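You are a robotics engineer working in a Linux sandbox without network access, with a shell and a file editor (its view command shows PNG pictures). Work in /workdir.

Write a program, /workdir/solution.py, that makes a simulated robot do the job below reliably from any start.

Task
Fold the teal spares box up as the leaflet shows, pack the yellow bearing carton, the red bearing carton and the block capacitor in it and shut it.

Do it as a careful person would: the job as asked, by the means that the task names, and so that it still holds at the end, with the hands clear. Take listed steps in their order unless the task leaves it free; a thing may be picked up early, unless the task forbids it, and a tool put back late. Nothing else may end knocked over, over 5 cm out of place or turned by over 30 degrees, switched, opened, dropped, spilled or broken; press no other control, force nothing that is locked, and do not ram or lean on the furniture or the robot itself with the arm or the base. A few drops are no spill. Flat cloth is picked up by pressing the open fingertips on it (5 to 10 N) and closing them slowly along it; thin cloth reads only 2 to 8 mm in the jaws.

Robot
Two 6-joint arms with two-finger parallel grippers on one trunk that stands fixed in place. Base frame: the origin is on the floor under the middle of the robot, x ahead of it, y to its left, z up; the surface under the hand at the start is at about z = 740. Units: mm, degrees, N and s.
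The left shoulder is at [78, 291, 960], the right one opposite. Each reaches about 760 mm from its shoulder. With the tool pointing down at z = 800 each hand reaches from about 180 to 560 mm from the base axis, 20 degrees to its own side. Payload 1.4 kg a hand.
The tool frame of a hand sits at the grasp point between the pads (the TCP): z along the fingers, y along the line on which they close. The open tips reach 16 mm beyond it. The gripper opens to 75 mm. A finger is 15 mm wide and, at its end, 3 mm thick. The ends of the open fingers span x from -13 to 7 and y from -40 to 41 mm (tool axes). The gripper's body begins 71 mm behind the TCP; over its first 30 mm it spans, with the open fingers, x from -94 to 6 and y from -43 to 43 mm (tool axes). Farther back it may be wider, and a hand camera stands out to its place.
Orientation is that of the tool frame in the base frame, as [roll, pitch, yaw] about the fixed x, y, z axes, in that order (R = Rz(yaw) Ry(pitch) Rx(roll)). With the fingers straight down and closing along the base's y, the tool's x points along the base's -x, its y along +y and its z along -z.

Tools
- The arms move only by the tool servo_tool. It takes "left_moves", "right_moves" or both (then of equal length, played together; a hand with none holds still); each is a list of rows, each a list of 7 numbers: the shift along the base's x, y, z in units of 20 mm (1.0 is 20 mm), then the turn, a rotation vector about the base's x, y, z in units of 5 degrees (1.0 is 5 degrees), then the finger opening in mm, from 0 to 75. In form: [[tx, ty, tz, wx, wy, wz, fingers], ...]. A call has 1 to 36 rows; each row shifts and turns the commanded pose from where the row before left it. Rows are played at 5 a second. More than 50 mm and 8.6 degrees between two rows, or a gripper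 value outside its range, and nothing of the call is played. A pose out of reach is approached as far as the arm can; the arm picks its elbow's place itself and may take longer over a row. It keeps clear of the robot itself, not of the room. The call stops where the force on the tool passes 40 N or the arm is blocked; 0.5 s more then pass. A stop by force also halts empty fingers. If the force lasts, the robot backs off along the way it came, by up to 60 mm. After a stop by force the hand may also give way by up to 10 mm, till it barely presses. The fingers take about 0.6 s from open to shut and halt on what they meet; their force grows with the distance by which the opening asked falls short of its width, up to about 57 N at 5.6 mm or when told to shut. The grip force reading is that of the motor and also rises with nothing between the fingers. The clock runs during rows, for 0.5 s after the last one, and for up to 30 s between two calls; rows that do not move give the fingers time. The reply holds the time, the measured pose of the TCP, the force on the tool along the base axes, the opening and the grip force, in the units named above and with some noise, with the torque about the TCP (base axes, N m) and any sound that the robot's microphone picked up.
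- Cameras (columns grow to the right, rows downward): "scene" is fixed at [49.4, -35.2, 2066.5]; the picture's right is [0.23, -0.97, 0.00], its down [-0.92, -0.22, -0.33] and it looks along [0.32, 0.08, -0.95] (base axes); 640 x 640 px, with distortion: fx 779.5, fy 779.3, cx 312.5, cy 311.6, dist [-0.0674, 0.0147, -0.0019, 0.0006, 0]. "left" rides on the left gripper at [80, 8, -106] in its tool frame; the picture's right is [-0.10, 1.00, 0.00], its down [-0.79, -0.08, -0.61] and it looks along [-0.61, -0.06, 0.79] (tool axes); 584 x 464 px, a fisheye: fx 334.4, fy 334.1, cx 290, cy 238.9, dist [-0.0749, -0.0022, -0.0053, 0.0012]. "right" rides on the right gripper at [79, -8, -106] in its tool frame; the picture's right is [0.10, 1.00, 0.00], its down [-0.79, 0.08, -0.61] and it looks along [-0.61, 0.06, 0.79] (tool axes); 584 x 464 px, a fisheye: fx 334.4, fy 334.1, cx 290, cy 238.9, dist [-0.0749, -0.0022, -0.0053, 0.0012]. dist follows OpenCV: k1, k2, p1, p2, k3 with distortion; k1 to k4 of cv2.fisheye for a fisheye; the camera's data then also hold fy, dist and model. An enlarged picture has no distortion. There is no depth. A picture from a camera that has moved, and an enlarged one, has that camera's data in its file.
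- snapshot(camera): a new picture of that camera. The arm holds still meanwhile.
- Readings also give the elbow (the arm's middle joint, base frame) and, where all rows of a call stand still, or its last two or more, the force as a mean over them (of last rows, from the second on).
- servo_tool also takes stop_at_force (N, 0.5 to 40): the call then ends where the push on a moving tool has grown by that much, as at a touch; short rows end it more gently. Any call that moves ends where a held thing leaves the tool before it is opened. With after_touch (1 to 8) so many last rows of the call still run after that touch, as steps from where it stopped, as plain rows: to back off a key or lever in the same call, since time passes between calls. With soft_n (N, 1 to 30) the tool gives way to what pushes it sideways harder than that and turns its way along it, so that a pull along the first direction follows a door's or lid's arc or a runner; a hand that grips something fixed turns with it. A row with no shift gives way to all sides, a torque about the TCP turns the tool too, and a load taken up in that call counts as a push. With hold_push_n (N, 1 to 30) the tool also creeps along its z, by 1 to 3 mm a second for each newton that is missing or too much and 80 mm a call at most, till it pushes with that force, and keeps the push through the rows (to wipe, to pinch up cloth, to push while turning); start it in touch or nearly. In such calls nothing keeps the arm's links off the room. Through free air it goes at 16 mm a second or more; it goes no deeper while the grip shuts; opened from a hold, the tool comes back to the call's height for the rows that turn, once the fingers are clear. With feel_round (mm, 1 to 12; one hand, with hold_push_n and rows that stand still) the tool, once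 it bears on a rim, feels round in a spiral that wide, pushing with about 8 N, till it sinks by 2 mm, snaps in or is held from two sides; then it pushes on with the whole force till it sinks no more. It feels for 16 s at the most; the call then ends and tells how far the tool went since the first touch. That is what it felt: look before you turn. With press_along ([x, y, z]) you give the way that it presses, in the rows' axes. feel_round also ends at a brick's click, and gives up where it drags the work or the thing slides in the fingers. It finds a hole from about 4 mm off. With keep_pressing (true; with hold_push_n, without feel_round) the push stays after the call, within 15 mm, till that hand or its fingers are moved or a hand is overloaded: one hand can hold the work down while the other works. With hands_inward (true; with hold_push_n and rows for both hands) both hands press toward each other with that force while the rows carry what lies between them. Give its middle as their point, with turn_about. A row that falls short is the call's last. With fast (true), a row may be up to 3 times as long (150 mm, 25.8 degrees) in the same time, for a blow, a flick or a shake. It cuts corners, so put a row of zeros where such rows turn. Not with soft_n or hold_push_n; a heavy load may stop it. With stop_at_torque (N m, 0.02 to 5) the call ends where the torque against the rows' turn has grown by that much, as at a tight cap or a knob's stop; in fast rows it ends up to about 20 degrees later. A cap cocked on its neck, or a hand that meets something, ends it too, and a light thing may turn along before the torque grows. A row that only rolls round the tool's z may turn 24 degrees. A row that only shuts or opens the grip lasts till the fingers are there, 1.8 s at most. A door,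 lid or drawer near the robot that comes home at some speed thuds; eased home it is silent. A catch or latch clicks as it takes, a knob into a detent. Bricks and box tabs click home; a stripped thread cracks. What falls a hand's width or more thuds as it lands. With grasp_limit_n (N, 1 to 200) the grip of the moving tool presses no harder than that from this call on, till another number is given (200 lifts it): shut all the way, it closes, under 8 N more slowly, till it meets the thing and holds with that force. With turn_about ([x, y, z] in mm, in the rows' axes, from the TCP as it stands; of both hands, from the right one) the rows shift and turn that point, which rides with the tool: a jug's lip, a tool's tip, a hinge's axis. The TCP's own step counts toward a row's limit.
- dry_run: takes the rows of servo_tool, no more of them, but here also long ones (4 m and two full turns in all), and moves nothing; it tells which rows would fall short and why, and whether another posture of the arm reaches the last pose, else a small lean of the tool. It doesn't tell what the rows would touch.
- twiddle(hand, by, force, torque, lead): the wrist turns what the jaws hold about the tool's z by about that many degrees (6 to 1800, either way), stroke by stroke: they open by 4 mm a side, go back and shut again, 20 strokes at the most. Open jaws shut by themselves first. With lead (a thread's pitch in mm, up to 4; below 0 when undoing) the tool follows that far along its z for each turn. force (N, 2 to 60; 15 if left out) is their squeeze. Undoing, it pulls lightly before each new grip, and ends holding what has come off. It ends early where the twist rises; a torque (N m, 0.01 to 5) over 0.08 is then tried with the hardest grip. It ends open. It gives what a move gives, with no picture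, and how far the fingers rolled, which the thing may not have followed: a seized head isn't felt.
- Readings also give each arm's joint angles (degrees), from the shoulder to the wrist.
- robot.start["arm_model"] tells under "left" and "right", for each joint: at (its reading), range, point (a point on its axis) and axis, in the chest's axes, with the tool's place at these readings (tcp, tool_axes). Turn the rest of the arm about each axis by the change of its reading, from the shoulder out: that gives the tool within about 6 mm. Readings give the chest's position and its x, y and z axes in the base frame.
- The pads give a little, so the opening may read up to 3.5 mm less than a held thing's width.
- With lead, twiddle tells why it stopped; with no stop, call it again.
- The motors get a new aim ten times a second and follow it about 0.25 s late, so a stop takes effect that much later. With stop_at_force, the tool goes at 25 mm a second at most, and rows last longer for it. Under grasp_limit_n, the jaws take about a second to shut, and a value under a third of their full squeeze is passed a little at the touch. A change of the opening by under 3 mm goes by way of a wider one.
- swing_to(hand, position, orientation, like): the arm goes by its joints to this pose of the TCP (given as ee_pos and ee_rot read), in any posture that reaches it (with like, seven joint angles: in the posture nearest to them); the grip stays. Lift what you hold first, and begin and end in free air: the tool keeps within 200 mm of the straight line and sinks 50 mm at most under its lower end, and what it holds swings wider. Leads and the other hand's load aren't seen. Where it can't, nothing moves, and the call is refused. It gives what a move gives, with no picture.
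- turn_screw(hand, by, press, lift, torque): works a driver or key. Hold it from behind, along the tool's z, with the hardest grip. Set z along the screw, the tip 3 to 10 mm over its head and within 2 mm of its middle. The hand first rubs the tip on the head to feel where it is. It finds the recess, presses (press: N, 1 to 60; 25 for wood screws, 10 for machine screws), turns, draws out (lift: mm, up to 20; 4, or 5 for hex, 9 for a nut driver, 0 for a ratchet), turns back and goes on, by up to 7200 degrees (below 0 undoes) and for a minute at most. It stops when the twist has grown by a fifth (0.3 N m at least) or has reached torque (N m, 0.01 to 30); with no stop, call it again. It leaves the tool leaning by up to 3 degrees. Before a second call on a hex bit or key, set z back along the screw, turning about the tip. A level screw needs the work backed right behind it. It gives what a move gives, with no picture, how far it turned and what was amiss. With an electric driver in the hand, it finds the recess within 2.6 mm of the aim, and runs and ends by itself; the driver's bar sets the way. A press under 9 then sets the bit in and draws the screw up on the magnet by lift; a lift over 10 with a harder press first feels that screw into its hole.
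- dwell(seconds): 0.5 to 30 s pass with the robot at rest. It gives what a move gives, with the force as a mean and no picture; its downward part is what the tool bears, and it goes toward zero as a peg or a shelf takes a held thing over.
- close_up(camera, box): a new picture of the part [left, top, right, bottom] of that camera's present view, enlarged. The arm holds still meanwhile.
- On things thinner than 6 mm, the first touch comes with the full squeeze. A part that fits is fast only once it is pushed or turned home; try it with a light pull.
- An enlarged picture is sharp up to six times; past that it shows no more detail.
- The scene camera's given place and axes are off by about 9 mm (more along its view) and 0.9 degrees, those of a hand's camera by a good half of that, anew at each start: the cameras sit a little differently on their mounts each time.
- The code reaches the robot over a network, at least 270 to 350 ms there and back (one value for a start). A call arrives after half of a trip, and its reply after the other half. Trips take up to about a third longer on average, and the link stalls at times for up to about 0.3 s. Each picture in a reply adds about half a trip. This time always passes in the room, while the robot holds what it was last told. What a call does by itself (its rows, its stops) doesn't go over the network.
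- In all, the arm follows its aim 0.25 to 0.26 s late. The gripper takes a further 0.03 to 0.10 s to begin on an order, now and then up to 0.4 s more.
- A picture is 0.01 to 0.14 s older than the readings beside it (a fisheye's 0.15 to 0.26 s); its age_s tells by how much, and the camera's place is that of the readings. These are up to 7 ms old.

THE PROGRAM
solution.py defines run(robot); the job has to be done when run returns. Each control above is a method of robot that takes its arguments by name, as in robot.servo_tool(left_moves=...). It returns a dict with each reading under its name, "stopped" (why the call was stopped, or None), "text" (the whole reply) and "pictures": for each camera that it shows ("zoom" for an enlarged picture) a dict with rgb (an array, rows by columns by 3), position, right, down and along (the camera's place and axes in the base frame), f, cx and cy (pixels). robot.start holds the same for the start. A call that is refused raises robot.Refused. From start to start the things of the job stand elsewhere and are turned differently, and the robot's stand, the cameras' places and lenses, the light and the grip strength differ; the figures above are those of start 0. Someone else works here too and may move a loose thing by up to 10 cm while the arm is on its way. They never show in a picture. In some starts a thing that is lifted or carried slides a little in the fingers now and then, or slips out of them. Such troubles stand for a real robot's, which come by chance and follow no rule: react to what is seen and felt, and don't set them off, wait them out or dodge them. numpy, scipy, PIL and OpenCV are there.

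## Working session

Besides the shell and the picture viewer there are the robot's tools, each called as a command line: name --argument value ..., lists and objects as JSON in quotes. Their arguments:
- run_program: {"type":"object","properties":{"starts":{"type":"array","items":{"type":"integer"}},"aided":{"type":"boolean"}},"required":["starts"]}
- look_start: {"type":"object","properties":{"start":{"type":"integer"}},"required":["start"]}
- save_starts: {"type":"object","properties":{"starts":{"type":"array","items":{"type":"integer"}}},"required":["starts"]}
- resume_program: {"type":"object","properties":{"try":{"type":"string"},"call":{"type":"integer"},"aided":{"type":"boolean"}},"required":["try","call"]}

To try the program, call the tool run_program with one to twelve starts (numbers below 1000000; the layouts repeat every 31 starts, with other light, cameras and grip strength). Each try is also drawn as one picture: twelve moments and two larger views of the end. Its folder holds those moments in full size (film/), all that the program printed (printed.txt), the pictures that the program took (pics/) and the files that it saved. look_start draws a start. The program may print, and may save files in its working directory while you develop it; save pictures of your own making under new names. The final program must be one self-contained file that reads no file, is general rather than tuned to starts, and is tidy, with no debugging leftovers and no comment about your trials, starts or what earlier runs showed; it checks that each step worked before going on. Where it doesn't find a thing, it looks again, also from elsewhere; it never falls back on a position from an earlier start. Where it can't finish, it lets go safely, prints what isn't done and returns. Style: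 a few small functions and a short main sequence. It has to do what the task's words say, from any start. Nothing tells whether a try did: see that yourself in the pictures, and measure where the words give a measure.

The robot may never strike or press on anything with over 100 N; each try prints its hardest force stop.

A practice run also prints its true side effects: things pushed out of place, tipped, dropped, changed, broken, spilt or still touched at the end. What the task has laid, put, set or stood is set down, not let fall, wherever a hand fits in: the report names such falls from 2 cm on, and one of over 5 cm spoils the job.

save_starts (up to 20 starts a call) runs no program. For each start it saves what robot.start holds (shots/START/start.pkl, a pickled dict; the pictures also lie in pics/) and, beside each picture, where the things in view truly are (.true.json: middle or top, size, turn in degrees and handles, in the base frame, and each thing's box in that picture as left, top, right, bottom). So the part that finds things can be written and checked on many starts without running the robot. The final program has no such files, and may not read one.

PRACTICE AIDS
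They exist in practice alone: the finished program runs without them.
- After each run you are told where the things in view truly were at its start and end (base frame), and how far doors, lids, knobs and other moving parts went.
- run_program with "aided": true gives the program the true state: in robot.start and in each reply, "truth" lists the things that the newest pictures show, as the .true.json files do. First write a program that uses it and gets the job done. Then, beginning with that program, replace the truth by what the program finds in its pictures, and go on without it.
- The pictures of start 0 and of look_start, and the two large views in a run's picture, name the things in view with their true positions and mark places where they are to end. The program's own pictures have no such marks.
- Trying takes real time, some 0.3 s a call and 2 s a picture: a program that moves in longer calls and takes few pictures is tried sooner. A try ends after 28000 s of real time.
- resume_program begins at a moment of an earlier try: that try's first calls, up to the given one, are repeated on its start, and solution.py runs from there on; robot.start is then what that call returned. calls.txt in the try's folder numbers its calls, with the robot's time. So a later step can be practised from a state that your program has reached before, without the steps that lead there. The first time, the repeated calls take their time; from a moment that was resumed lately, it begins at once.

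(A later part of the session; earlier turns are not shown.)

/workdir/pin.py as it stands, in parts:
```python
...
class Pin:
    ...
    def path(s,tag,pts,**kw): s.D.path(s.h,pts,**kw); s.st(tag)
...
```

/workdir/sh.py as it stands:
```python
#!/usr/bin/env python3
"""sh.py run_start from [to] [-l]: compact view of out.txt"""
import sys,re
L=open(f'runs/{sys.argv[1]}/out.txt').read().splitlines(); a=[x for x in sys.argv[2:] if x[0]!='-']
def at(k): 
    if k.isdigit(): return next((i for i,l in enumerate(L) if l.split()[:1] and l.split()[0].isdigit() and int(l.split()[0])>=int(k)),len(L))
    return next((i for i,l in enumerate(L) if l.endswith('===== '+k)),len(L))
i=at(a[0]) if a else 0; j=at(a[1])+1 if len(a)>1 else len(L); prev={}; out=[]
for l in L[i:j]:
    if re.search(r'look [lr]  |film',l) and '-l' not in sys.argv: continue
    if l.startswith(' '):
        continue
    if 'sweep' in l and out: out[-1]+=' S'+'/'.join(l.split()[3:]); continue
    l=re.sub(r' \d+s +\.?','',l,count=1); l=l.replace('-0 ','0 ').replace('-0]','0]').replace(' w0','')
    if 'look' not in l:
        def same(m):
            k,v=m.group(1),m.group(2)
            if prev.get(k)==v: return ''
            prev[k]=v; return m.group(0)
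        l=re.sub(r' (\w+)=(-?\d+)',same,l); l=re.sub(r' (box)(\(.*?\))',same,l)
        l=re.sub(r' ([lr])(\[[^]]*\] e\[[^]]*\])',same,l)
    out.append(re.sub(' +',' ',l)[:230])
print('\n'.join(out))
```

run_program --starts '[20,51,53]' --aided true

```text
start 20: the program ran to its end; ended at 489 s after 245 calls; force stops 0; side effects: spares box front is still touched; spares box inner is still touched; picture: runs/026_start20/film.png
truly, at the start (base frame, mm): teal spares box middle [403.0, -59.0, 741.0], turned 139.0 degrees; bearing carton middle [419.0, 452.0, 748.0], turned -101.0 degrees; teal spares box inside top [402.0, -60.0, 743.0], turned 139.0 degrees; bearing carton middle [552.0, 269.0, 748.0], turned 132.0 degrees; block capacitor middle [418.0, -336.0, 750.0], turned 151.0 degrees; teal spares box back wall middle [340.0, -131.0, 741.0], turned to -0.0 degrees (shut 90.0, open 0.0); teal spares box right back ear middle [264.0, -65.0, 741.0], turned to 0.0 degrees (shut 90.0, open 0.0); teal spares box right side middle [327.0, 7.0, 741.0], turned to -0.0 degrees (shut 90.0, open 0.0); teal spares box lid middle [281.0, -200.0, 741.0], turned to 0.0 degrees (shut 90.0, open 0.0); teal spares box right lid wing middle [211.0, -143.0, 741.0], turned to 0.0 degrees (shut 90.0, open 0.0); teal spares box left back ear middle [416.0, -197.0, 741.0], turned to 0.0 degrees (shut 90.0, open 0.0); teal spares box left side middle [479.0, -125.0, 741.0], turned to -0.0 degrees (shut 90.0, open 0.0); teal spares box left lid wing middle [347.0, -261.0, 741.0], turned to 0.0 degrees (shut 90.0, open 0.0); teal spares box right front ear middle [391.0, 80.0, 741.0], turned to -0.0 degrees (shut 90.0, open 0.0); teal spares box front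 wall middle [465.0, 13.0, 741.0], turned to -0.0 degrees (shut 90.0, open 0.0); teal spares box lid flap middle [224.0, -265.0, 741.0], turned to 0.0 degrees (shut 90.0, open 0.0)
truly, at the end (base frame, mm): teal spares box middle [360.0, 63.0, 790.0], turned -169.0 degrees; bearing carton middle [419.0, 452.0, 748.0], turned -101.0 degrees; teal spares box inside top [360.0, 61.0, 791.0], turned -169.0 degrees; bearing carton middle [552.0, 269.0, 748.0], turned 132.0 degrees; block capacitor middle [490.0, -354.0, 750.0], turned 131.0 degrees; teal spares box inner wall middle [350.0, 115.0, 831.0], turned to 121.0 degrees (shut 90.0, open 0.0); teal spares box front wall middle [347.0, 127.0, 828.0], turned to 90.1 degrees (shut 90.0, open 0.0); teal spares box wall top middle [349.0, 120.0, 853.0], turned to 43.0 degrees (shut 90.0, open 0.0); teal spares box left front ear middle [396.0, 133.0, 828.0], turned to 89.7 degrees (shut 90.0, open 0.0); teal spares box right front ear middle [301.0, 115.0, 828.0], turned to 89.7 degrees (shut 90.0, open 0.0); teal spares box right back ear middle [325.0, -23.0, 799.0], turned to 76.2 degrees (shut 90.0, open 0.0); teal spares box left back ear middle [426.0, -4.0, 799.0], turned to 74.3 degrees (shut 90.0, open 0.0); teal spares box back wall middle [378.0, -29.0, 771.0], turned to 1.3 degrees (shut 90.0, open 0.0); teal spares box right side middle [285.0, 43.0, 813.0], turned to 87.4 degrees (shut 90.0, open 0.0); teal spares box left side middle [437.0, 74.0, 813.0], turned to 87.3 degrees (shut 90.0, open 0.0); teal spares box lid middle [396.0, -116.0, 757.0], turned to 1.7 degrees (shut 90.0, open 0.0)
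truly, parts that move: teal spares box back wall turns from 90 (shut) to 0 (open) degrees: -0 at the start, -0.9 to 1.3 on the way, 1.3 at the end; teal spares box right back ear turns from 90 (shut) to 0 (open) degrees: 0 at the start, -9 to 144.4 on the way, 76.2 at the end; teal spares box right side turns from 90 (shut) to 0 (open) degrees: -0 at the start, -0 to 139.1 on the way, 87.4 at the end; teal spares box lid turns from 90 (shut) to 0 (open) degrees: 0 at the start, -0.2 to 1.7 on the way, 1.7 at the end; teal spares box right lid wing turns from 90 (shut) to 0 (open) degrees: 0 at the start, 0 to 0.8 on the way, 0.6 at the end; teal spares box left back ear turns from 90 (shut) to 0 (open) degrees: 0 at the start, -8 to 139.8 on the way, 74.3 at the end; teal spares box left side turns from 90 (shut) to 0 (open) degrees: -0 at the start, -0 to 138.5 on the way, 87.3 at the end; teal spares box left lid wing turns from 90 (shut) to 0 (open) degrees: 0 at the start, 0 to 0.5 on the way, 0.5 at the end

start 51: the program ran to its end; ended at 479 s after 236 calls; force stops 0; side effects: spares box front is still touched; spares box inner is still touched; picture: runs/026_start51/film.png
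truly, at the start (base frame, mm): teal spares box middle [403.0, -59.0, 741.0], turned 139.0 degrees; bearing carton middle [419.0, 452.0, 748.0], turned -101.0 degrees; teal spares box inside top [402.0, -60.0, 743.0], turned 139.0 degrees; bearing carton middle [552.0, 269.0, 748.0], turned 132.0 degrees; block capacitor middle [418.0, -336.0, 750.0], turned 151.0 degrees; teal spares box right back ear middle [264.0, -65.0, 741.0], turned to 0.0 degrees (shut 90.0, open 0.0); teal spares box right lid wing middle [211.0, -143.0, 741.0], turned to 0.0 degrees (shut 90.0, open 0.0); teal spares box back wall middle [340.0, -131.0, 741.0], turned to -0.0 degrees (shut 90.0, open 0.0); teal spares box lid middle [281.0, -200.0, 741.0], turned to 0.0 degrees (shut 90.0, open 0.0); teal spares box right side middle [327.0, 7.0, 741.0], turned to -0.0 degrees (shut 90.0, open 0.0); teal spares box right front ear middle [391.0, 80.0, 741.0], turned to -0.0 degrees (shut 90.0, open 0.0); teal spares box lid flap middle [224.0, -265.0, 741.0], turned to 0.0 degrees (shut 90.0, open 0.0); teal spares box left back ear middle [416.0, -197.0, 741.0], turned to 0.0 degrees (shut 90.0, open 0.0); teal spares box left lid wing middle [347.0, -261.0, 741.0], turned to 0.0 degrees (shut 90.0, open 0.0); teal spares box left side middle [479.0, -125.0, 741.0], turned to -0.0 degrees (shut 90.0, open 0.0); teal spares box front wall middle [465.0, 13.0, 741.0], turned to -0.0 degrees (shut 90.0, open 0.0)
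truly, at the end (base frame, mm): teal spares box middle [360.0, 50.0, 785.0], turned -168.0 degrees; bearing carton middle [419.0, 452.0, 748.0], turned -101.0 degrees; teal spares box inside top [360.0, 48.0, 786.0], turned -168.0 degrees; bearing carton middle [552.0, 269.0, 748.0], turned 132.0 degrees; block capacitor middle [481.0, -356.0, 750.0], turned 130.0 degrees; teal spares box inner wall middle [350.0, 98.0, 829.0], turned to 117.3 degrees (shut 90.0, open 0.0); teal spares box wall top middle [347.0, 110.0, 847.0], turned to 26.3 degrees (shut 90.0, open 0.0); teal spares box front wall middle [346.0, 116.0, 821.0], turned to 89.0 degrees (shut 90.0, open 0.0); teal spares box left front ear middle [395.0, 122.0, 822.0], turned to 89.5 degrees (shut 90.0, open 0.0); teal spares box right front ear middle [299.0, 102.0, 822.0], turned to 89.5 degrees (shut 90.0, open 0.0); teal spares box right back ear middle [326.0, -37.0, 798.0], turned to 76.6 degrees (shut 90.0, open 0.0); teal spares box left back ear middle [427.0, -15.0, 798.0], turned to 75.4 degrees (shut 90.0, open 0.0); teal spares box back wall middle [380.0, -42.0, 769.0], turned to 0.7 degrees (shut 90.0, open 0.0); teal spares box right side middle [285.0, 30.0, 809.0], turned to 86.4 degrees (shut 90.0, open 0.0); teal spares box left side middle [437.0, 63.0, 809.0], turned to 86.4 degrees (shut 90.0, open 0.0); teal spares box lid middle [399.0, -130.0, 756.0], turned to 0.9 degrees (shut 90.0, open 0.0)
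truly, parts that move: teal spares box right back ear turns from 90 (shut) to 0 (open) degrees: 0 at the start, -8.2 to 144.7 on the way, 76.6 at the end; teal spares box right lid wing turns from 90 (shut) to 0 (open) degrees: 0 at the start, 0 to 0.9 on the way, 0.7 at the end; teal spares box back wall turns from 90 (shut) to 0 (open) degrees: -0 at the start, -0.9 to 0.7 on the way, 0.7 at the end; teal spares box lid turns from 90 (shut) to 0 (open) degrees: 0 at the start, -0.3 to 1.5 on the way, 0.9 at the end; teal spares box right side turns from 90 (shut) to 0 (open) degrees: -0 at the start, -0 to 138.5 on the way, 86.4 at the end; teal spares box right front ear turns from 90 (shut) to 0 (open) degrees: -0 at the start, -8.2 to 144.8 on the way, 89.5 at the end; teal spares box lid flap turns from 90 (shut) to 0 (open) degrees: 0 at the start, 0 to 0.9 on the way, 0.7 at the end; teal spares box left back ear turns from 90 (shut) to 0 (open) degrees: 0 at the start, -6.7 to 142.3 on the way, 75.4 at the end

start 53: the program ran to its end; ended at 535 s after 271 calls; force stops 0; side effects: none; picture: runs/026_start53/film.png
truly, at the start (base frame, mm): teal spares box middle [483.0, 2.0, 741.0], turned -157.0 degrees; bearing carton middle [335.0, 324.0, 748.0], turned 118.0 degrees; teal spares box inside top [484.0, 0.0, 743.0], turned -157.0 degrees; bearing carton middle [542.0, 443.0, 748.0], turned -41.0 degrees; block capacitor middle [280.0, -210.0, 750.0], turned 137.0 degrees; teal spares box right side middle [391.0, -38.0, 741.0], turned to -0.0 degrees (shut 90.0, open 0.0); teal spares box right back ear middle [428.0, -125.0, 741.0], turned to 0.0 degrees (shut 90.0, open 0.0); teal spares box right front ear middle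 [353.0, 52.0, 741.0], turned to -0.0 degrees (shut 90.0, open 0.0); teal spares box inner wall middle [425.0, 140.0, 741.0], turned to 0.0 degrees (shut 90.0, open 0.0); teal spares box right lid wing middle [474.0, -208.0, 741.0], turned to 0.0 degrees (shut 90.0, open 0.0); teal spares box wall top middle [435.0, 115.0, 741.0], turned to -0.0 degrees (shut 90.0, open 0.0); teal spares box back wall middle [521.0, -86.0, 741.0], turned to -0.0 degrees (shut 90.0, open 0.0); teal spares box front wall middle [446.0, 90.0, 741.0], turned to -0.0 degrees (shut 90.0, open 0.0); teal spares box lid middle [556.0, -170.0, 741.0], turned to 0.0 degrees (shut 90.0, open 0.0); teal spares box left front ear middle [538.0, 131.0, 741.0], turned to -0.0 degrees (shut 90.0, open 0.0); teal spares box left side middle [576.0, 41.0, 741.0], turned to -0.0 degrees (shut 90.0, open 0.0)
truly, at the end (base frame, mm): teal spares box middle [362.0, 33.0, 742.0], turned -174.0 degrees; bearing carton middle [335.0, 324.0, 748.0], turned 118.0 degrees; teal spares box inside top [362.0, 31.0, 743.0], turned -174.0 degrees; bearing carton middle [542.0, 443.0, 748.0], turned -41.0 degrees; block capacitor middle [237.0, -218.0, 750.0], turned 106.0 degrees; teal spares box right lid wing middle [294.0, -165.0, 745.0], turned to 11.0 degrees (shut 90.0, open 0.0); teal spares box left lid wing middle [452.0, -147.0, 759.0], turned to 96.5 degrees (shut 90.0, open 0.0); teal spares box lid middle [383.0, -152.0, 741.0], turned to 0.1 degrees (shut 90.0, open 0.0); teal spares box lid flap middle [392.0, -238.0, 742.0], turned to 0.7 degrees (shut 90.0, open 0.0); teal spares box left back ear middle [425.0, -35.0, 770.0], turned to 76.0 degrees (shut 90.0, open 0.0); teal spares box back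 wall middle [373.0, -62.0, 742.0], turned to -0.1 degrees (shut 90.0, open 0.0); teal spares box right back ear middle [316.0, -47.0, 769.0], turned to 76.3 degrees (shut 90.0, open 0.0); teal spares box left side middle [442.0, 42.0, 765.0], turned to 80.3 degrees (shut 90.0, open 0.0); teal spares box right side middle [282.0, 24.0, 765.0], turned to 80.7 degrees (shut 90.0, open 0.0); teal spares box left front ear middle [406.0, 112.0, 770.0], turned to 79.6 degrees (shut 90.0, open 0.0); teal spares box inner wall middle [353.0, 115.0, 797.0], turned to 72.4 degrees (shut 90.0, open 0.0)
truly, parts that move: teal spares box right side turns from 90 (shut) to 0 (open) degrees: -0 at the start, -0 to 138.7 on the way, 80.7 at the end; teal spares box right back ear turns from 90 (shut) to 0 (open) degrees: 0 at the start, -8.2 to 144.6 on the way, 76.3 at the end; teal spares box right front ear turns from 90 (shut) to 0 (open) degrees: -0 at the start, -8.3 to 144.6 on the way, 79.9 at the end; teal spares box inner wall turns from 90 (shut) to 0 (open) degrees: 0 at the start, 0 to 123.3 on the way, 72.4 at the end; teal spares box right lid wing turns from 90 (shut) to 0 (open) degrees: 0 at the start, 0 to 32.3 on the way, 11 at the end; teal spares box wall top turns from 90 (shut) to 0 (open) degrees: -0 at the start, -0.2 to 55.4 on the way, 26.5 at the end; teal spares box back wall turns from 90 (shut) to 0 (open) degrees: -0 at the start, -0.7 to 0.6 on the way, -0.1 at the end; teal spares box front wall turns from 90 (shut) to 0 (open) degrees: -0 at the start, -1.1 to 91.4 on the way, 50.9 at the end
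```

```bash
cd /workdir; for s in 20 51 53; do grep -E "=====|TROUB|EXC|Error" runs/026_start$s/out.txt | tr '\n' ';' | sed 's/=====//g' | cut -c1-700; echo; done; ./sh.py 026_start20 nip front | cut -c1-190 | tail -n +9;  ./sh.py 026_start51 nip front | cut -c1-190 | tail -n +13; ./sh.py 026_start53 nip front | cut -c1-190 | tail -n +13
```

```text
8 11s  find;72 137s TROUBLE the blank could not be slid to its place;74 141s  A;107 199s  left_side;140 259s  right_side;147 276s  B;160 306s  left_back_ear;173 336s  right_back_ear;186 367s  left_front_ear;199 397s  right_front_ear;207 416s  nip;243 484s TROUBLE a move was stopped: stopped in row 6 (left hand): the held thing left the tool; the commanded pose is now the measured one;

8 12s  find;72 144s TROUBLE the blank could not be slid to its place;74 148s  A;107 207s  left_side;139 267s  right_side;146 283s  B;159 314s  left_back_ear;172 344s  right_back_ear;185 375s  left_front_ear;198 406s  right_front_ear;206 426s  nip;234 475s TROUBLE a move was stopped: stopped in row 4 (left hand): the held thing left the tool; the commanded pose is now the measured one;

8 11s  find;56 103s  A;90 163s  left_side;123 223s  right_side;130 239s  B;143 269s  left_back_ear;156 298s  right_back_ear;169 329s  left_front_ear;182 358s  right_front_ear;190 376s  nip;225 437s TROUBLE the box does not show as expected;227 442s  front;259 505s  left_wing;269 533s TROUBLE the left hand could not get where it should;271 535s TROUBLE2 the left hand could not get where it should;

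217 l[-140 -3 48] e[3 -3 1] w28 F[3 0 1] F[-2 0 -22] iw=29 wt=9 fw=12  S26/27/0.9
218 l[-127 -3 64] e[1 -3 1] w28 F[3 0 1] r[34 -1 4] e[-4 -1 1] F[-1 0 -22] iw=30 wt=10 fw=23  S39/40/0.9
219 l[-112 -3 78] e[-1 -3 1] w28 F[2 0 2] F[-1 0 -22] fw=36  S52/52/0.8
220 l[-94 -2 87] e[-2 -2 3] w28 F[2 0 1] F[-1 0 -22] iw=32 wt=11 fw=47 rs=79 lfe=77 ls=79  S64/63/0.8
221 l[-73 -2 93] e[0 -2 3] w28 F[2 0 1] F[-1 0 -22] iw=33 fw=61 rs=77 lfe=81 ls=77 rfe=81  S75/76/0.8
222 l[-50 -2 95] e[1 -2 3] w28 F[2 0 0] F[-1 0 -22] iw=29 wt=9 fw=80 rs=76 ls=76 lfe=86 rfe=86  S88/89/0.8
223 l[-158 0 111] e[0 0 0] w28 F[0 0 -22] iw=17 wt=2 rfe=77 fw=38 lfe=76 
224 l[-178 -1 55] e[0 -1 -1] w45 F[0 0 -22] 
225 l[-94 -1 78] e[3 -1 3] w45 F[2 0 0] F[-1 0 -22] iw=23 wt=6 fw=81 lfe=86 rfe=87 rs=75 ls=74 
227 l[-79 0 77] e[4 0 0] w45 F[3 0 -1] F[-2 0 -22] box(360,56,0,-79,t0) fw=91 lfe=92 rfe=92  S18/25/1.0
228 l[-67 0 71] e[3 0 -1] w45 F[3 0 -3] F[-2 0 -22] iw=32 wt=12 fw=94 lfe=104 rfe=104  S43/48/0.9
229 l[-58 0 62] e[2 0 0] w45 F[2 0 -5] F[-1 0 -22] wt=23 iw=41 lfe=106 rfe=106  S66/68/0.8
230 l[-58 0 59] e[-2 0 8] w45 F[0 0 -5] r[35 -1 4] e[-3 -1 1] F[0 0 -22] iw=45 fw=95 lfe=107 rfe=107 ls=75  S86/72/0.8
231 l[-57 0 58] e[-2 0 9] w45 F[0 0 -7] F[0 0 -22] box(360,55,0,-79,t0) iw=47 lfe=108 rfe=108  S90/74/1.0
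232 l[-57 0 57] e[-2 0 10] w45 F[-1 0 -8] F[0 0 -22] iw=49 rs=76 ls=76  S92/76/1.3
233 l[-56 0 56] e[-2 0 10] w45 F[-1 0 -10] F[1 0 -22] iw=52 lfe=109 rfe=109  S94/78/1.6
234 l[-56 0 54] e[-2 0 9] w44 F[-2 0 -12] r[35 -2 3] e[-3 -2 0] F[1 0 -22] iw=56 fw=94 lfe=110 rfe=110 rs=77 ls=77  S96/80/1.9
235 l[-56 0 51] e[-2 0 8] w44 F[-2 0 -13] r[35 -2 3] e[-2 -2 0] F[1 0 -22] wt=22 iw=64 rs=79 ls=79  S98/85/2.2
236 l[-56 1 49] e[-2 1 8] w42 F[-4 0 -14] r[37 -2 3] e[-1 -2 0] F[2 0 -22] wt=23 iw=69 fw=93 rs=81 ls=81  S103/88/2.4
237 l[-56 1 49] e[-3 1 9] w42 F[-5 0 -15] F[2 0 -22] wt=22 iw=72 rs=82 ls=82  S106/89/2.6
238 l[-56 1 47] e[-3 1 8] w41 F[-5 0 -15] r[37 -2 3] e[-1 -3 0] F[3 0 -22] iw=76 fw=92 lfe=109 rfe=109 rs=83 ls=83  S107/91/2.6
239 l[-57 1 46] e[-4 1 8] w41 F[-6 0 -15] r[37 -3 3] e[-1 -3 0] F[3 0 -22] wt=21 iw=79 lfe=108 rfe=108 rs=84 ls=84  S109/92/2.6
240 l[-57 0 44] e[-4 0 6] w41 F[-6 0 -14] F[3 0 -22] iw=86 fw=91 lfe=106 rfe=106 rs=86 ls=86  S110/95/2.6
241 l[-70 -2 12] e[-16 -2 -24] w39 F[-7 0 -14] F[3 0 -22] box(360,56,0,-79,t0) fw=90 iw=125 wt=35 lfe=90 rfe=90 rs=87 ls=87  S113/150/2.6
243 l[-64 -4 17] e[1 -4 -2] w17 r[30 4 12] e[-8 4 9] F[0 0 -22] iw=122 wt=45 ls=88 rs=88 stopped in row 6 (left hand): the held thing left the tool; the commanded pose is now the measured on
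243TROUBLE a move was stopped: stopped in row 6 (left hand): the held thing left the tool; the commanded pose is now the measured one
245 l[-66 -3 83] e[-3 0 -2] w17 r[36 -6 77] e[4 -7 -8] box(360,63,49,-79,t12) iw=121 wt=43 rs=87 ls=87 lid=2 
220 l[-94 -2 83] e[2 -2 4] w45 F[2 0 0] r[34 -4 4] e[-1 -3 1] F[-1 0 -22] iw=25 wt=9 fw=76 rs=77 lfe=85 rfe=86 ls=74  S84/85/0.8
222 l[-79 0 78] e[5 0 1] w45 F[3 0 -1] r[35 -4 3] e[0 -3 1] F[-2 0 -22] iw=23 fw=88 lfe=89 rfe=89  S18/25/1.0
223 l[-65 0 72] e[5 0 1] w45 F[3 0 -3] F[-2 0 -22] iw=30 wt=14 fw=93 lfe=101 rfe=103 ls=75  S43/48/0.9
224 l[-57 0 63] e[4 0 1] w45 F[2 0 -5] r[35 -4 4] e[0 -3 1] F[-1 0 -22] wt=26 iw=37 fw=94 lfe=104 rfe=106  S66/67/0.8
225 l[-54 1 58] e[1 1 7] w45 F[0 0 -5] r[35 -4 3] e[0 -3 1] F[0 0 -22] wt=27 iw=45 lfe=105 ls=76  S85/76/0.8
226 l[-54 0 56] e[0 0 10] w44 F[-1 0 -6] r[35 -5 3] e[0 -4 0] F[0 0 -22] iw=48 lfe=106 ls=77  S94/78/0.9
227 l[-54 1 55] e[1 1 10] w45 F[-1 0 -8] r[35 -4 3] e[0 -4 1] F[1 0 -22] wt=26 iw=52  S96/80/1.2
228 l[-53 0 53] e[1 0 9] w43 F[-2 0 -9] r[36 -5 3] e[1 -4 0] F[1 0 -22] wt=24 iw=58 fw=93 rs=78 ls=78  S98/83/1.5
229 l[-53 1 49] e[0 1 6] w42 F[-3 0 -11] F[1 0 -22] box(361,44,0,-77,t0) wt=26 iw=68 fw=92 lfe=104 rfe=105 rs=81 ls=81  S101/91/1.8
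230 l[-53 1 48] e[1 1 10] w41 F[-4 0 -11] r[37 -5 2] e[2 -4 0] F[2 0 -22] wt=24 iw=73 rfe=104 rs=82 ls=82  S109/91/1.9
231 l[-54 1 46] e[0 1 8] w41 F[-5 0 -13] r[37 -4 3] e[2 -4 0] F[2 0 -22] wt=22 iw=79 lfe=102 rfe=103 rs=83 ls=83  S109/94/2.2
232 l[-63 1 26] e[-9 1 -11] w40 F[-6 0 -14] r[37 -5 2] e[2 -5 0] F[3 0 -22] fw=89 wt=29 iw=115 lfe=90 rfe=90 rs=85 ls=85  S112/147/2.5
234 l[-58 -1 24] e[7 -1 4] w28 r[31 1 10] e[-4 1 8] F[0 0 -22] box(361,45,0,-77,t0) iw=118 wt=30 rs=86 ls=86 stopped in row 4 (left hand): the held thing left the tool; the commanded pose is
234TROUBLE a move was stopped: stopped in row 4 (left hand): the held thing left the tool; the commanded pose is now the measured one
236 l[-58 -2 82] e[-1 -1 -3] w28 r[38 -9 77] e[4 -7 -8] box(360,50,44,-78,t10) iw=117 wt=26 lbe=75 
204 l[-91 -1 83] e[2 -1 4] w45 F[2 0 0] r[39 -2 6] e[2 -1 3] F[-1 0 -22] iw=27 wt=11 fw=76 lfe=86 rs=77 rfe=86 ls=76  S85/86/0.8
206 l[-76 -1 80] e[7 -1 3] w45 F[3 0 -1] r[38 0 6] e[1 0 3] F[-2 0 -22] fw=86 lfe=89 rfe=89  S18/27/1.0
207 l[-63 -1 73] e[6 -1 2] w45 F[3 0 -4] F[-2 0 -22] iw=35 wt=14 fw=91 lfe=94 rfe=94  S45/49/0.8
208 l[-58 -1 66] e[2 -1 5] w45 F[2 0 -5] r[39 -2 5] e[2 -2 3] F[-1 0 -22] iw=50 wt=13 ls=77  S67/62/0.8
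209 l[-56 -1 60] e[1 -1 6] w45 F[1 0 -6] r[39 -1 6] e[1 -1 3] F[0 0 -22] iw=64 wt=10 lfe=93 rfe=93  S80/72/0.9
210 l[-55 -1 49] e[0 -1 1] w45 F[0 0 -6] r[39 -2 5] e[2 -2 3] F[0 0 -22] wt=13 iw=81 lfe=92 rs=79 ls=79  S90/89/1.0
211 l[-54 0 46] e[0 0 6] w41 F[-2 0 -6] r[40 -2 5] e[2 -2 2] F[1 0 -22] wt=12 iw=89 fw=90 lfe=91 rfe=91 rs=80 ls=80  S107/95/1.0
212 l[-55 0 43] e[-1 0 7] w39 F[-3 0 -6] r[39 -2 5] e[2 -2 2] F[2 0 -22] iw=96 fw=89 lfe=90 rfe=90  S113/99/1.2
213 l[-56 0 40] e[-2 0 5] w39 F[-4 0 -7] r[40 -2 5] e[2 -2 3] F[2 0 -22] iw=102 lfe=89 rfe=89 rs=81 ls=81  S117/105/1.4
214 l[-57 0 38] e[-2 0 6] w37 F[-5 0 -8] r[40 -2 5] e[3 -2 2] F[3 0 -22] wt=14 iw=106 lfe=90 rfe=90 rs=82 ls=82  S123/111/1.7
215 l[-58 0 35] e[-2 0 5] w36 F[-7 0 -8] F[3 0 -22] wt=15 iw=111 rs=83 ls=83  S129/119/1.9
216 l[-59 0 33] e[-1 0 6] w34 F[-8 0 -7] r[41 -1 5] e[4 -1 2] F[4 0 -22] wt=18 iw=115 fw=90 rs=84 ls=84  S137/126/2.0
217 l[-60 -1 29] e[0 -1 4] w32 F[-10 0 -6] F[5 0 -22] iw=118 wt=20 rs=85 ls=85  S144/136/2.2
218 l[-63 -1 26] e[-1 -1 4] w31 F[-11 0 -5] r[41 -1 5] e[3 -1 2] F[5 0 -22] iw=120 wt=26 rs=86 ls=86  S150/145/2.3
220 l[-64 -3 25] e[1 -3 5] w16 r[38 -1 6] e[1 -1 3] F[0 0 -22] box(362,32,0,-83,t0) iw=122 wt=43 rs=87 ls=87 
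221 l[-68 -3 24] e[0 -3 4] w8 F[0 0 -22] iw=123 fw=91 wt=55 rs=88 ls=88 
222 l[-66 -1 76] e[2 -1 -1] w30 F[0 0 -22] iw=73 wt=27 fw=52 lfe=80 rfe=80 rs=81 ls=81 
223 r[36 -3 64] e[-3 -2 0] box(362,33,0,-83,t0) fw=51 
225look l lost 83 89 [363.4 42.4 -81.5] off [2.1 0.4 -0.8 2.4 -0.4 0.7] fw=90 wt=90 iw=90 ls=90 lfe=90 lbe=76 rs=90 rfe=90 rbe=76
225look l lost again 77 63 [363.4 42.4 -81.5] off [2.1 0.4 -0.8 2.4 -0.4 0.7] fw=90 wt=90 iw=90 ls=90 lfe=90 lbe=76 rs=90 rfe=90 rbe=76
225TROUBLE the box does not show as expected
227 l[-64 0 85] e[2 1 0] w30 r[34 -3 85] e[-1 0 0] 
227===== front
```

```bash
cd /workdir; ./sh.py 026_start20 find A | grep -E "F\[0 0 -16\].*box|TROU" | cut -c1-150; ./sh.py 026_start53 find A | grep -E "F\[0 0 -16\].*box" | cut -c1-150;  ./sh.py 026_start53 right_side B | cut -c1-150; ./sh.py 026_start53 left_wing | cut -c1-250 | tail -7
```

```text
14 l[-12 -175 4] e[-1 3 1] F[0 0 -16] r[-11 62 4] e[-2 -5 1] F[0 0 -16] box(389,-28,0,-59,t0) 
21 l[-45 -1 5] e[0 -1 2] F[0 0 -16] r[170 1 3] e[0 1 0] F[0 0 -16] box(389,-28,0,-59,t0) 
22 l[-41 -29 5] e[0 -2 2] F[0 0 -16] r[136 74 4] e[3 -25 2] F[0 0 -16] box(379,-27,0,-43,t0) 
29 l[-45 -1 5] e[0 -1 2] F[0 0 -16] r[171 1 3] e[1 1 0] F[0 0 -16] box(379,-27,0,-43,t0) 
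30 l[-37 -9 5] e[1 1 3] F[0 0 -16] r[165 47 4] e[2 -19 1] F[0 0 -16] box(383,-28,0,-36,t0) 
37 l[-45 0 5] e[0 0 2] F[0 0 -16] r[171 1 3] e[1 1 0] F[0 0 -16] box(383,-28,0,-36,t0) 
38 l[-44 -8 5] e[0 -1 2] F[0 0 -16] r[166 27 4] e[0 -15 1] F[0 0 -16] box(383,-28,0,-31,t0) 
45 l[-45 -1 5] e[0 -1 2] F[0 0 -16] r[170 3 3] e[0 3 0] F[0 0 -16] box(383,-28,0,-31,t0) 
46 l[-45 -4 5] e[0 0 2] F[0 0 -16] r[169 11 3] e[0 -18 1] F[0 0 -16] box(383,-28,0,-30,t0) 
53 l[-46 -2 4] e[-1 -2 2] F[0 0 -16] r[171 2 3] e[1 2 1] F[0 0 -16] box(383,-28,0,-30,t0) 
61 l[-44 -1 4] e[1 -1 2] F[0 0 -16] r[169 1 3] e[-1 1 0] F[0 0 -16] box(383,-28,0,-30,t0) 
62 l[-44 -3 5] e[0 0 2] F[0 0 -16] r[169 5 3] e[0 -18 1] F[0 0 -16] box(383,-28,0,-29,t0) 
69 l[-45 -2 4] e[0 -2 1] F[0 0 -16] r[171 1 3] e[1 1 0] F[0 0 -16] box(383,-28,0,-29,t0) 
70 l[-45 -4 4] e[0 -2 2] F[0 0 -16] r[170 9 4] e[1 -13 1] F[0 0 -16] box(383,-29,0,-28,t0) 
72TROUBLE the blank could not be slid to its place
14 l[-30 -137 5] e[-1 7 3] F[0 0 -16] r[131 -10 7] e[-5 -5 4] F[0 0 -16] box(405,-5,0,-45,t0) 
21 l[-45 2 4] e[0 2 1] F[0 0 -16] r[169 0 6] e[-1 0 4] F[0 0 -16] box(405,-5,0,-45,t0) 
22 l[-31 -51 4] e[0 11 2] F[0 0 -16] r[169 11 7] e[-4 5 4] F[0 0 -16] box(394,-18,0,-36,t0) 
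29 l[-45 0 3] e[0 0 1] F[0 0 -16] r[169 3 6] e[-1 3 4] F[0 0 -16] box(394,-18,0,-36,t0) 
30 l[-37 -36 4] e[2 5 2] F[0 0 -16] r[173 -8 6] e[0 -4 3] F[0 0 -16] box(386,-35,0,-33,t0) 
37 l[-46 0 3] e[-1 0 0] F[0 0 -16] r[172 0 6] e[2 0 3] F[0 0 -16] box(386,-35,0,-33,t0) 
38 l[-46 -11 4] e[-2 8 1] F[0 0 -16] r[169 7 6] e[0 0 4] F[0 0 -16] box(384,-37,0,-31,t0) 
45 l[-45 0 3] e[0 0 0] F[0 0 -16] r[171 1 6] e[1 1 4] F[0 0 -16] box(383,-36,0,-31,t0) 
46 l[-44 -8 3] e[-1 7 1] F[0 0 -16] r[172 4 6] e[1 1 4] F[0 0 -16] box(383,-39,0,-30,t0) 
53 l[-44 0 3] e[1 0 0] F[0 0 -16] r[169 1 6] e[-1 1 3] F[0 0 -16] box(383,-39,0,-30,t0) 
54 l[-45 -9 4] e[0 3 1] F[0 0 -16] r[167 -1 6] e[-3 0 3] F[0 0 -16] box(380,-42,0,-29,t0) 
123===== right_side
124 l[0 81 75] e[0 -1 0] w50 r[69 -254 146] e[-3 -2 1] w75 box(380,-42,1,-29,t0) ls=80 rs=81 
126 l[-1 80 27] e[-1 -2 1] w50 
127 l[0 77 26] e[0 -1 0] w2 box(381,-41,1,-29,t0) ls=89 rs=80 
128 l[8 105 26] e[-1 -1 0] w2 box(362,37,1,-83,t0) 
129 l[2 79 74] e[2 -1 -1] w40 ls=80 
130===== B
266 r[202 -82 4] e[1 0 1] w59 F[0 1 -23] box(362,33,1,-84,t0) 
267 r[202 -80 15] e[1 -1 2] w57 F[0 6 -25] rlw=32 wt=26 
268 r[199 -80 58] e[-1 0 -1] w75 rlw=11 
269 r[199 -122 63] e[-1 1 -2] l[203 32 90] e[3 2 26] lfe=80 left hand out of reach, approached as far as the arm can: row 13 (row 13: the arm can't take that pose from this posture; short by 4.0 mm and 0.0 degrees)
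269TROUBLE the left hand could not get where it should
271 l[196 28 97] e[-7 -4 6] r[198 -122 61] e[-1 0 -24] left hand out of reach, approached as far as the arm can: row 3 (row 3: the arm can't take that pose from this posture; short by 9.0 mm and 0.0 degrees)
271TROUBLE2 the left hand could not get where it should
```

```bash
cd /workdir; cat > tmp/s2.py <<'E'
import sys,pickle; sys.path.insert(0,'/workdir')
from core import *
np.set_printoptions(precision=1,suppress=True,linewidth=200)
L,M=pickle.load(open('/workdir/runs/026_start53/log.pkl','rb'))
for m in M[-6:]: print(m[0],m[1],m[2],m[3])
st=pickle.load(open('/workdir/shots/0/start.pkl','rb'))
print([j['range'] for j in st['arm_model']['left']['joints']] if 'joints' in st['arm_model']['left'] else st['arm_model']['left'])
E
python3 tmp/s2.py; tail -5 runs/026_start53/calls.txt | cut -c1-300
```

```text
267 right [ 11.6  36.4 100.5  63.3  -9.4  90.5] [ 12.1  36.2 100.5  63.5  -9.4  90.6]
268 right [ 13.   20.5 110.   59.2  -8.8  91.8] [ 12.8  20.5 109.6  59.9  -8.8  91.7]
269 right [ -2.4  12.5 133.3  37.5 -33.1  75.2] [ -2.7  11.8 133.2  38.5 -33.   74.8]
269 left [-51.   72.1   7.8  74.8   1.6 -27.8] [-51.   69.6  18.5  67.4   1.7 -27.5]
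271 left [-51.   70.9   8.4  76.7   1.7 -27.9] [-51.   72.1   7.8  74.8   1.6 -27.8]
271 right [ -2.3  12.9 133.5  36.9 -33.1  75.1] [ -2.4   7.4 131.7  44.2 -33.1  75.2]
{'at': [27.07, 8.81, 0.0, 91.33, 79.58, 90.2, 26.93], 'range': [[-148.0, 173.0], [-88.0, 118.0], [0.0, 0.0], [2.0, 175.0], [-88.0, 88.0], [2.0, 178.0], [-118.0, 118.0]], 'point': [[60.0, 300.0, -40.9], [77.8, 290.9, 0.0], [77.8, 290.9, 0.0], [113.8, 272.5, 260.9], [337.9, 157.9, 276.8], [373.4, 139.8, 203.0], [338.5, 157.8, 167.5]], 'axis': [[0.0, 0.0, -1.0], [0.4552, 0.8904, 0.0], [0.0, 0.0, 0.0], [0.4552, 0.8904, 0.0], [0.4552, 0.8904, 0.0], [0.8904, -0.4551, 0.0049], [-0.006, -0.0009, 1.0]], 'slides': [False, False, False, False, False, False, False], 'tcp': [295.3, 158.0, 36.3], 'tool_axes': [[-1.0, 0.0024, -0.006], [0.0024, 1.0, 0.0009], [0.006, 0.0009, -1.0]]}
267 526.5 s servo_tool
268 529.5 s servo_tool
269 533.2 s servo_tool
270 533.5 s close_up
271 535.2 s servo_tool
```

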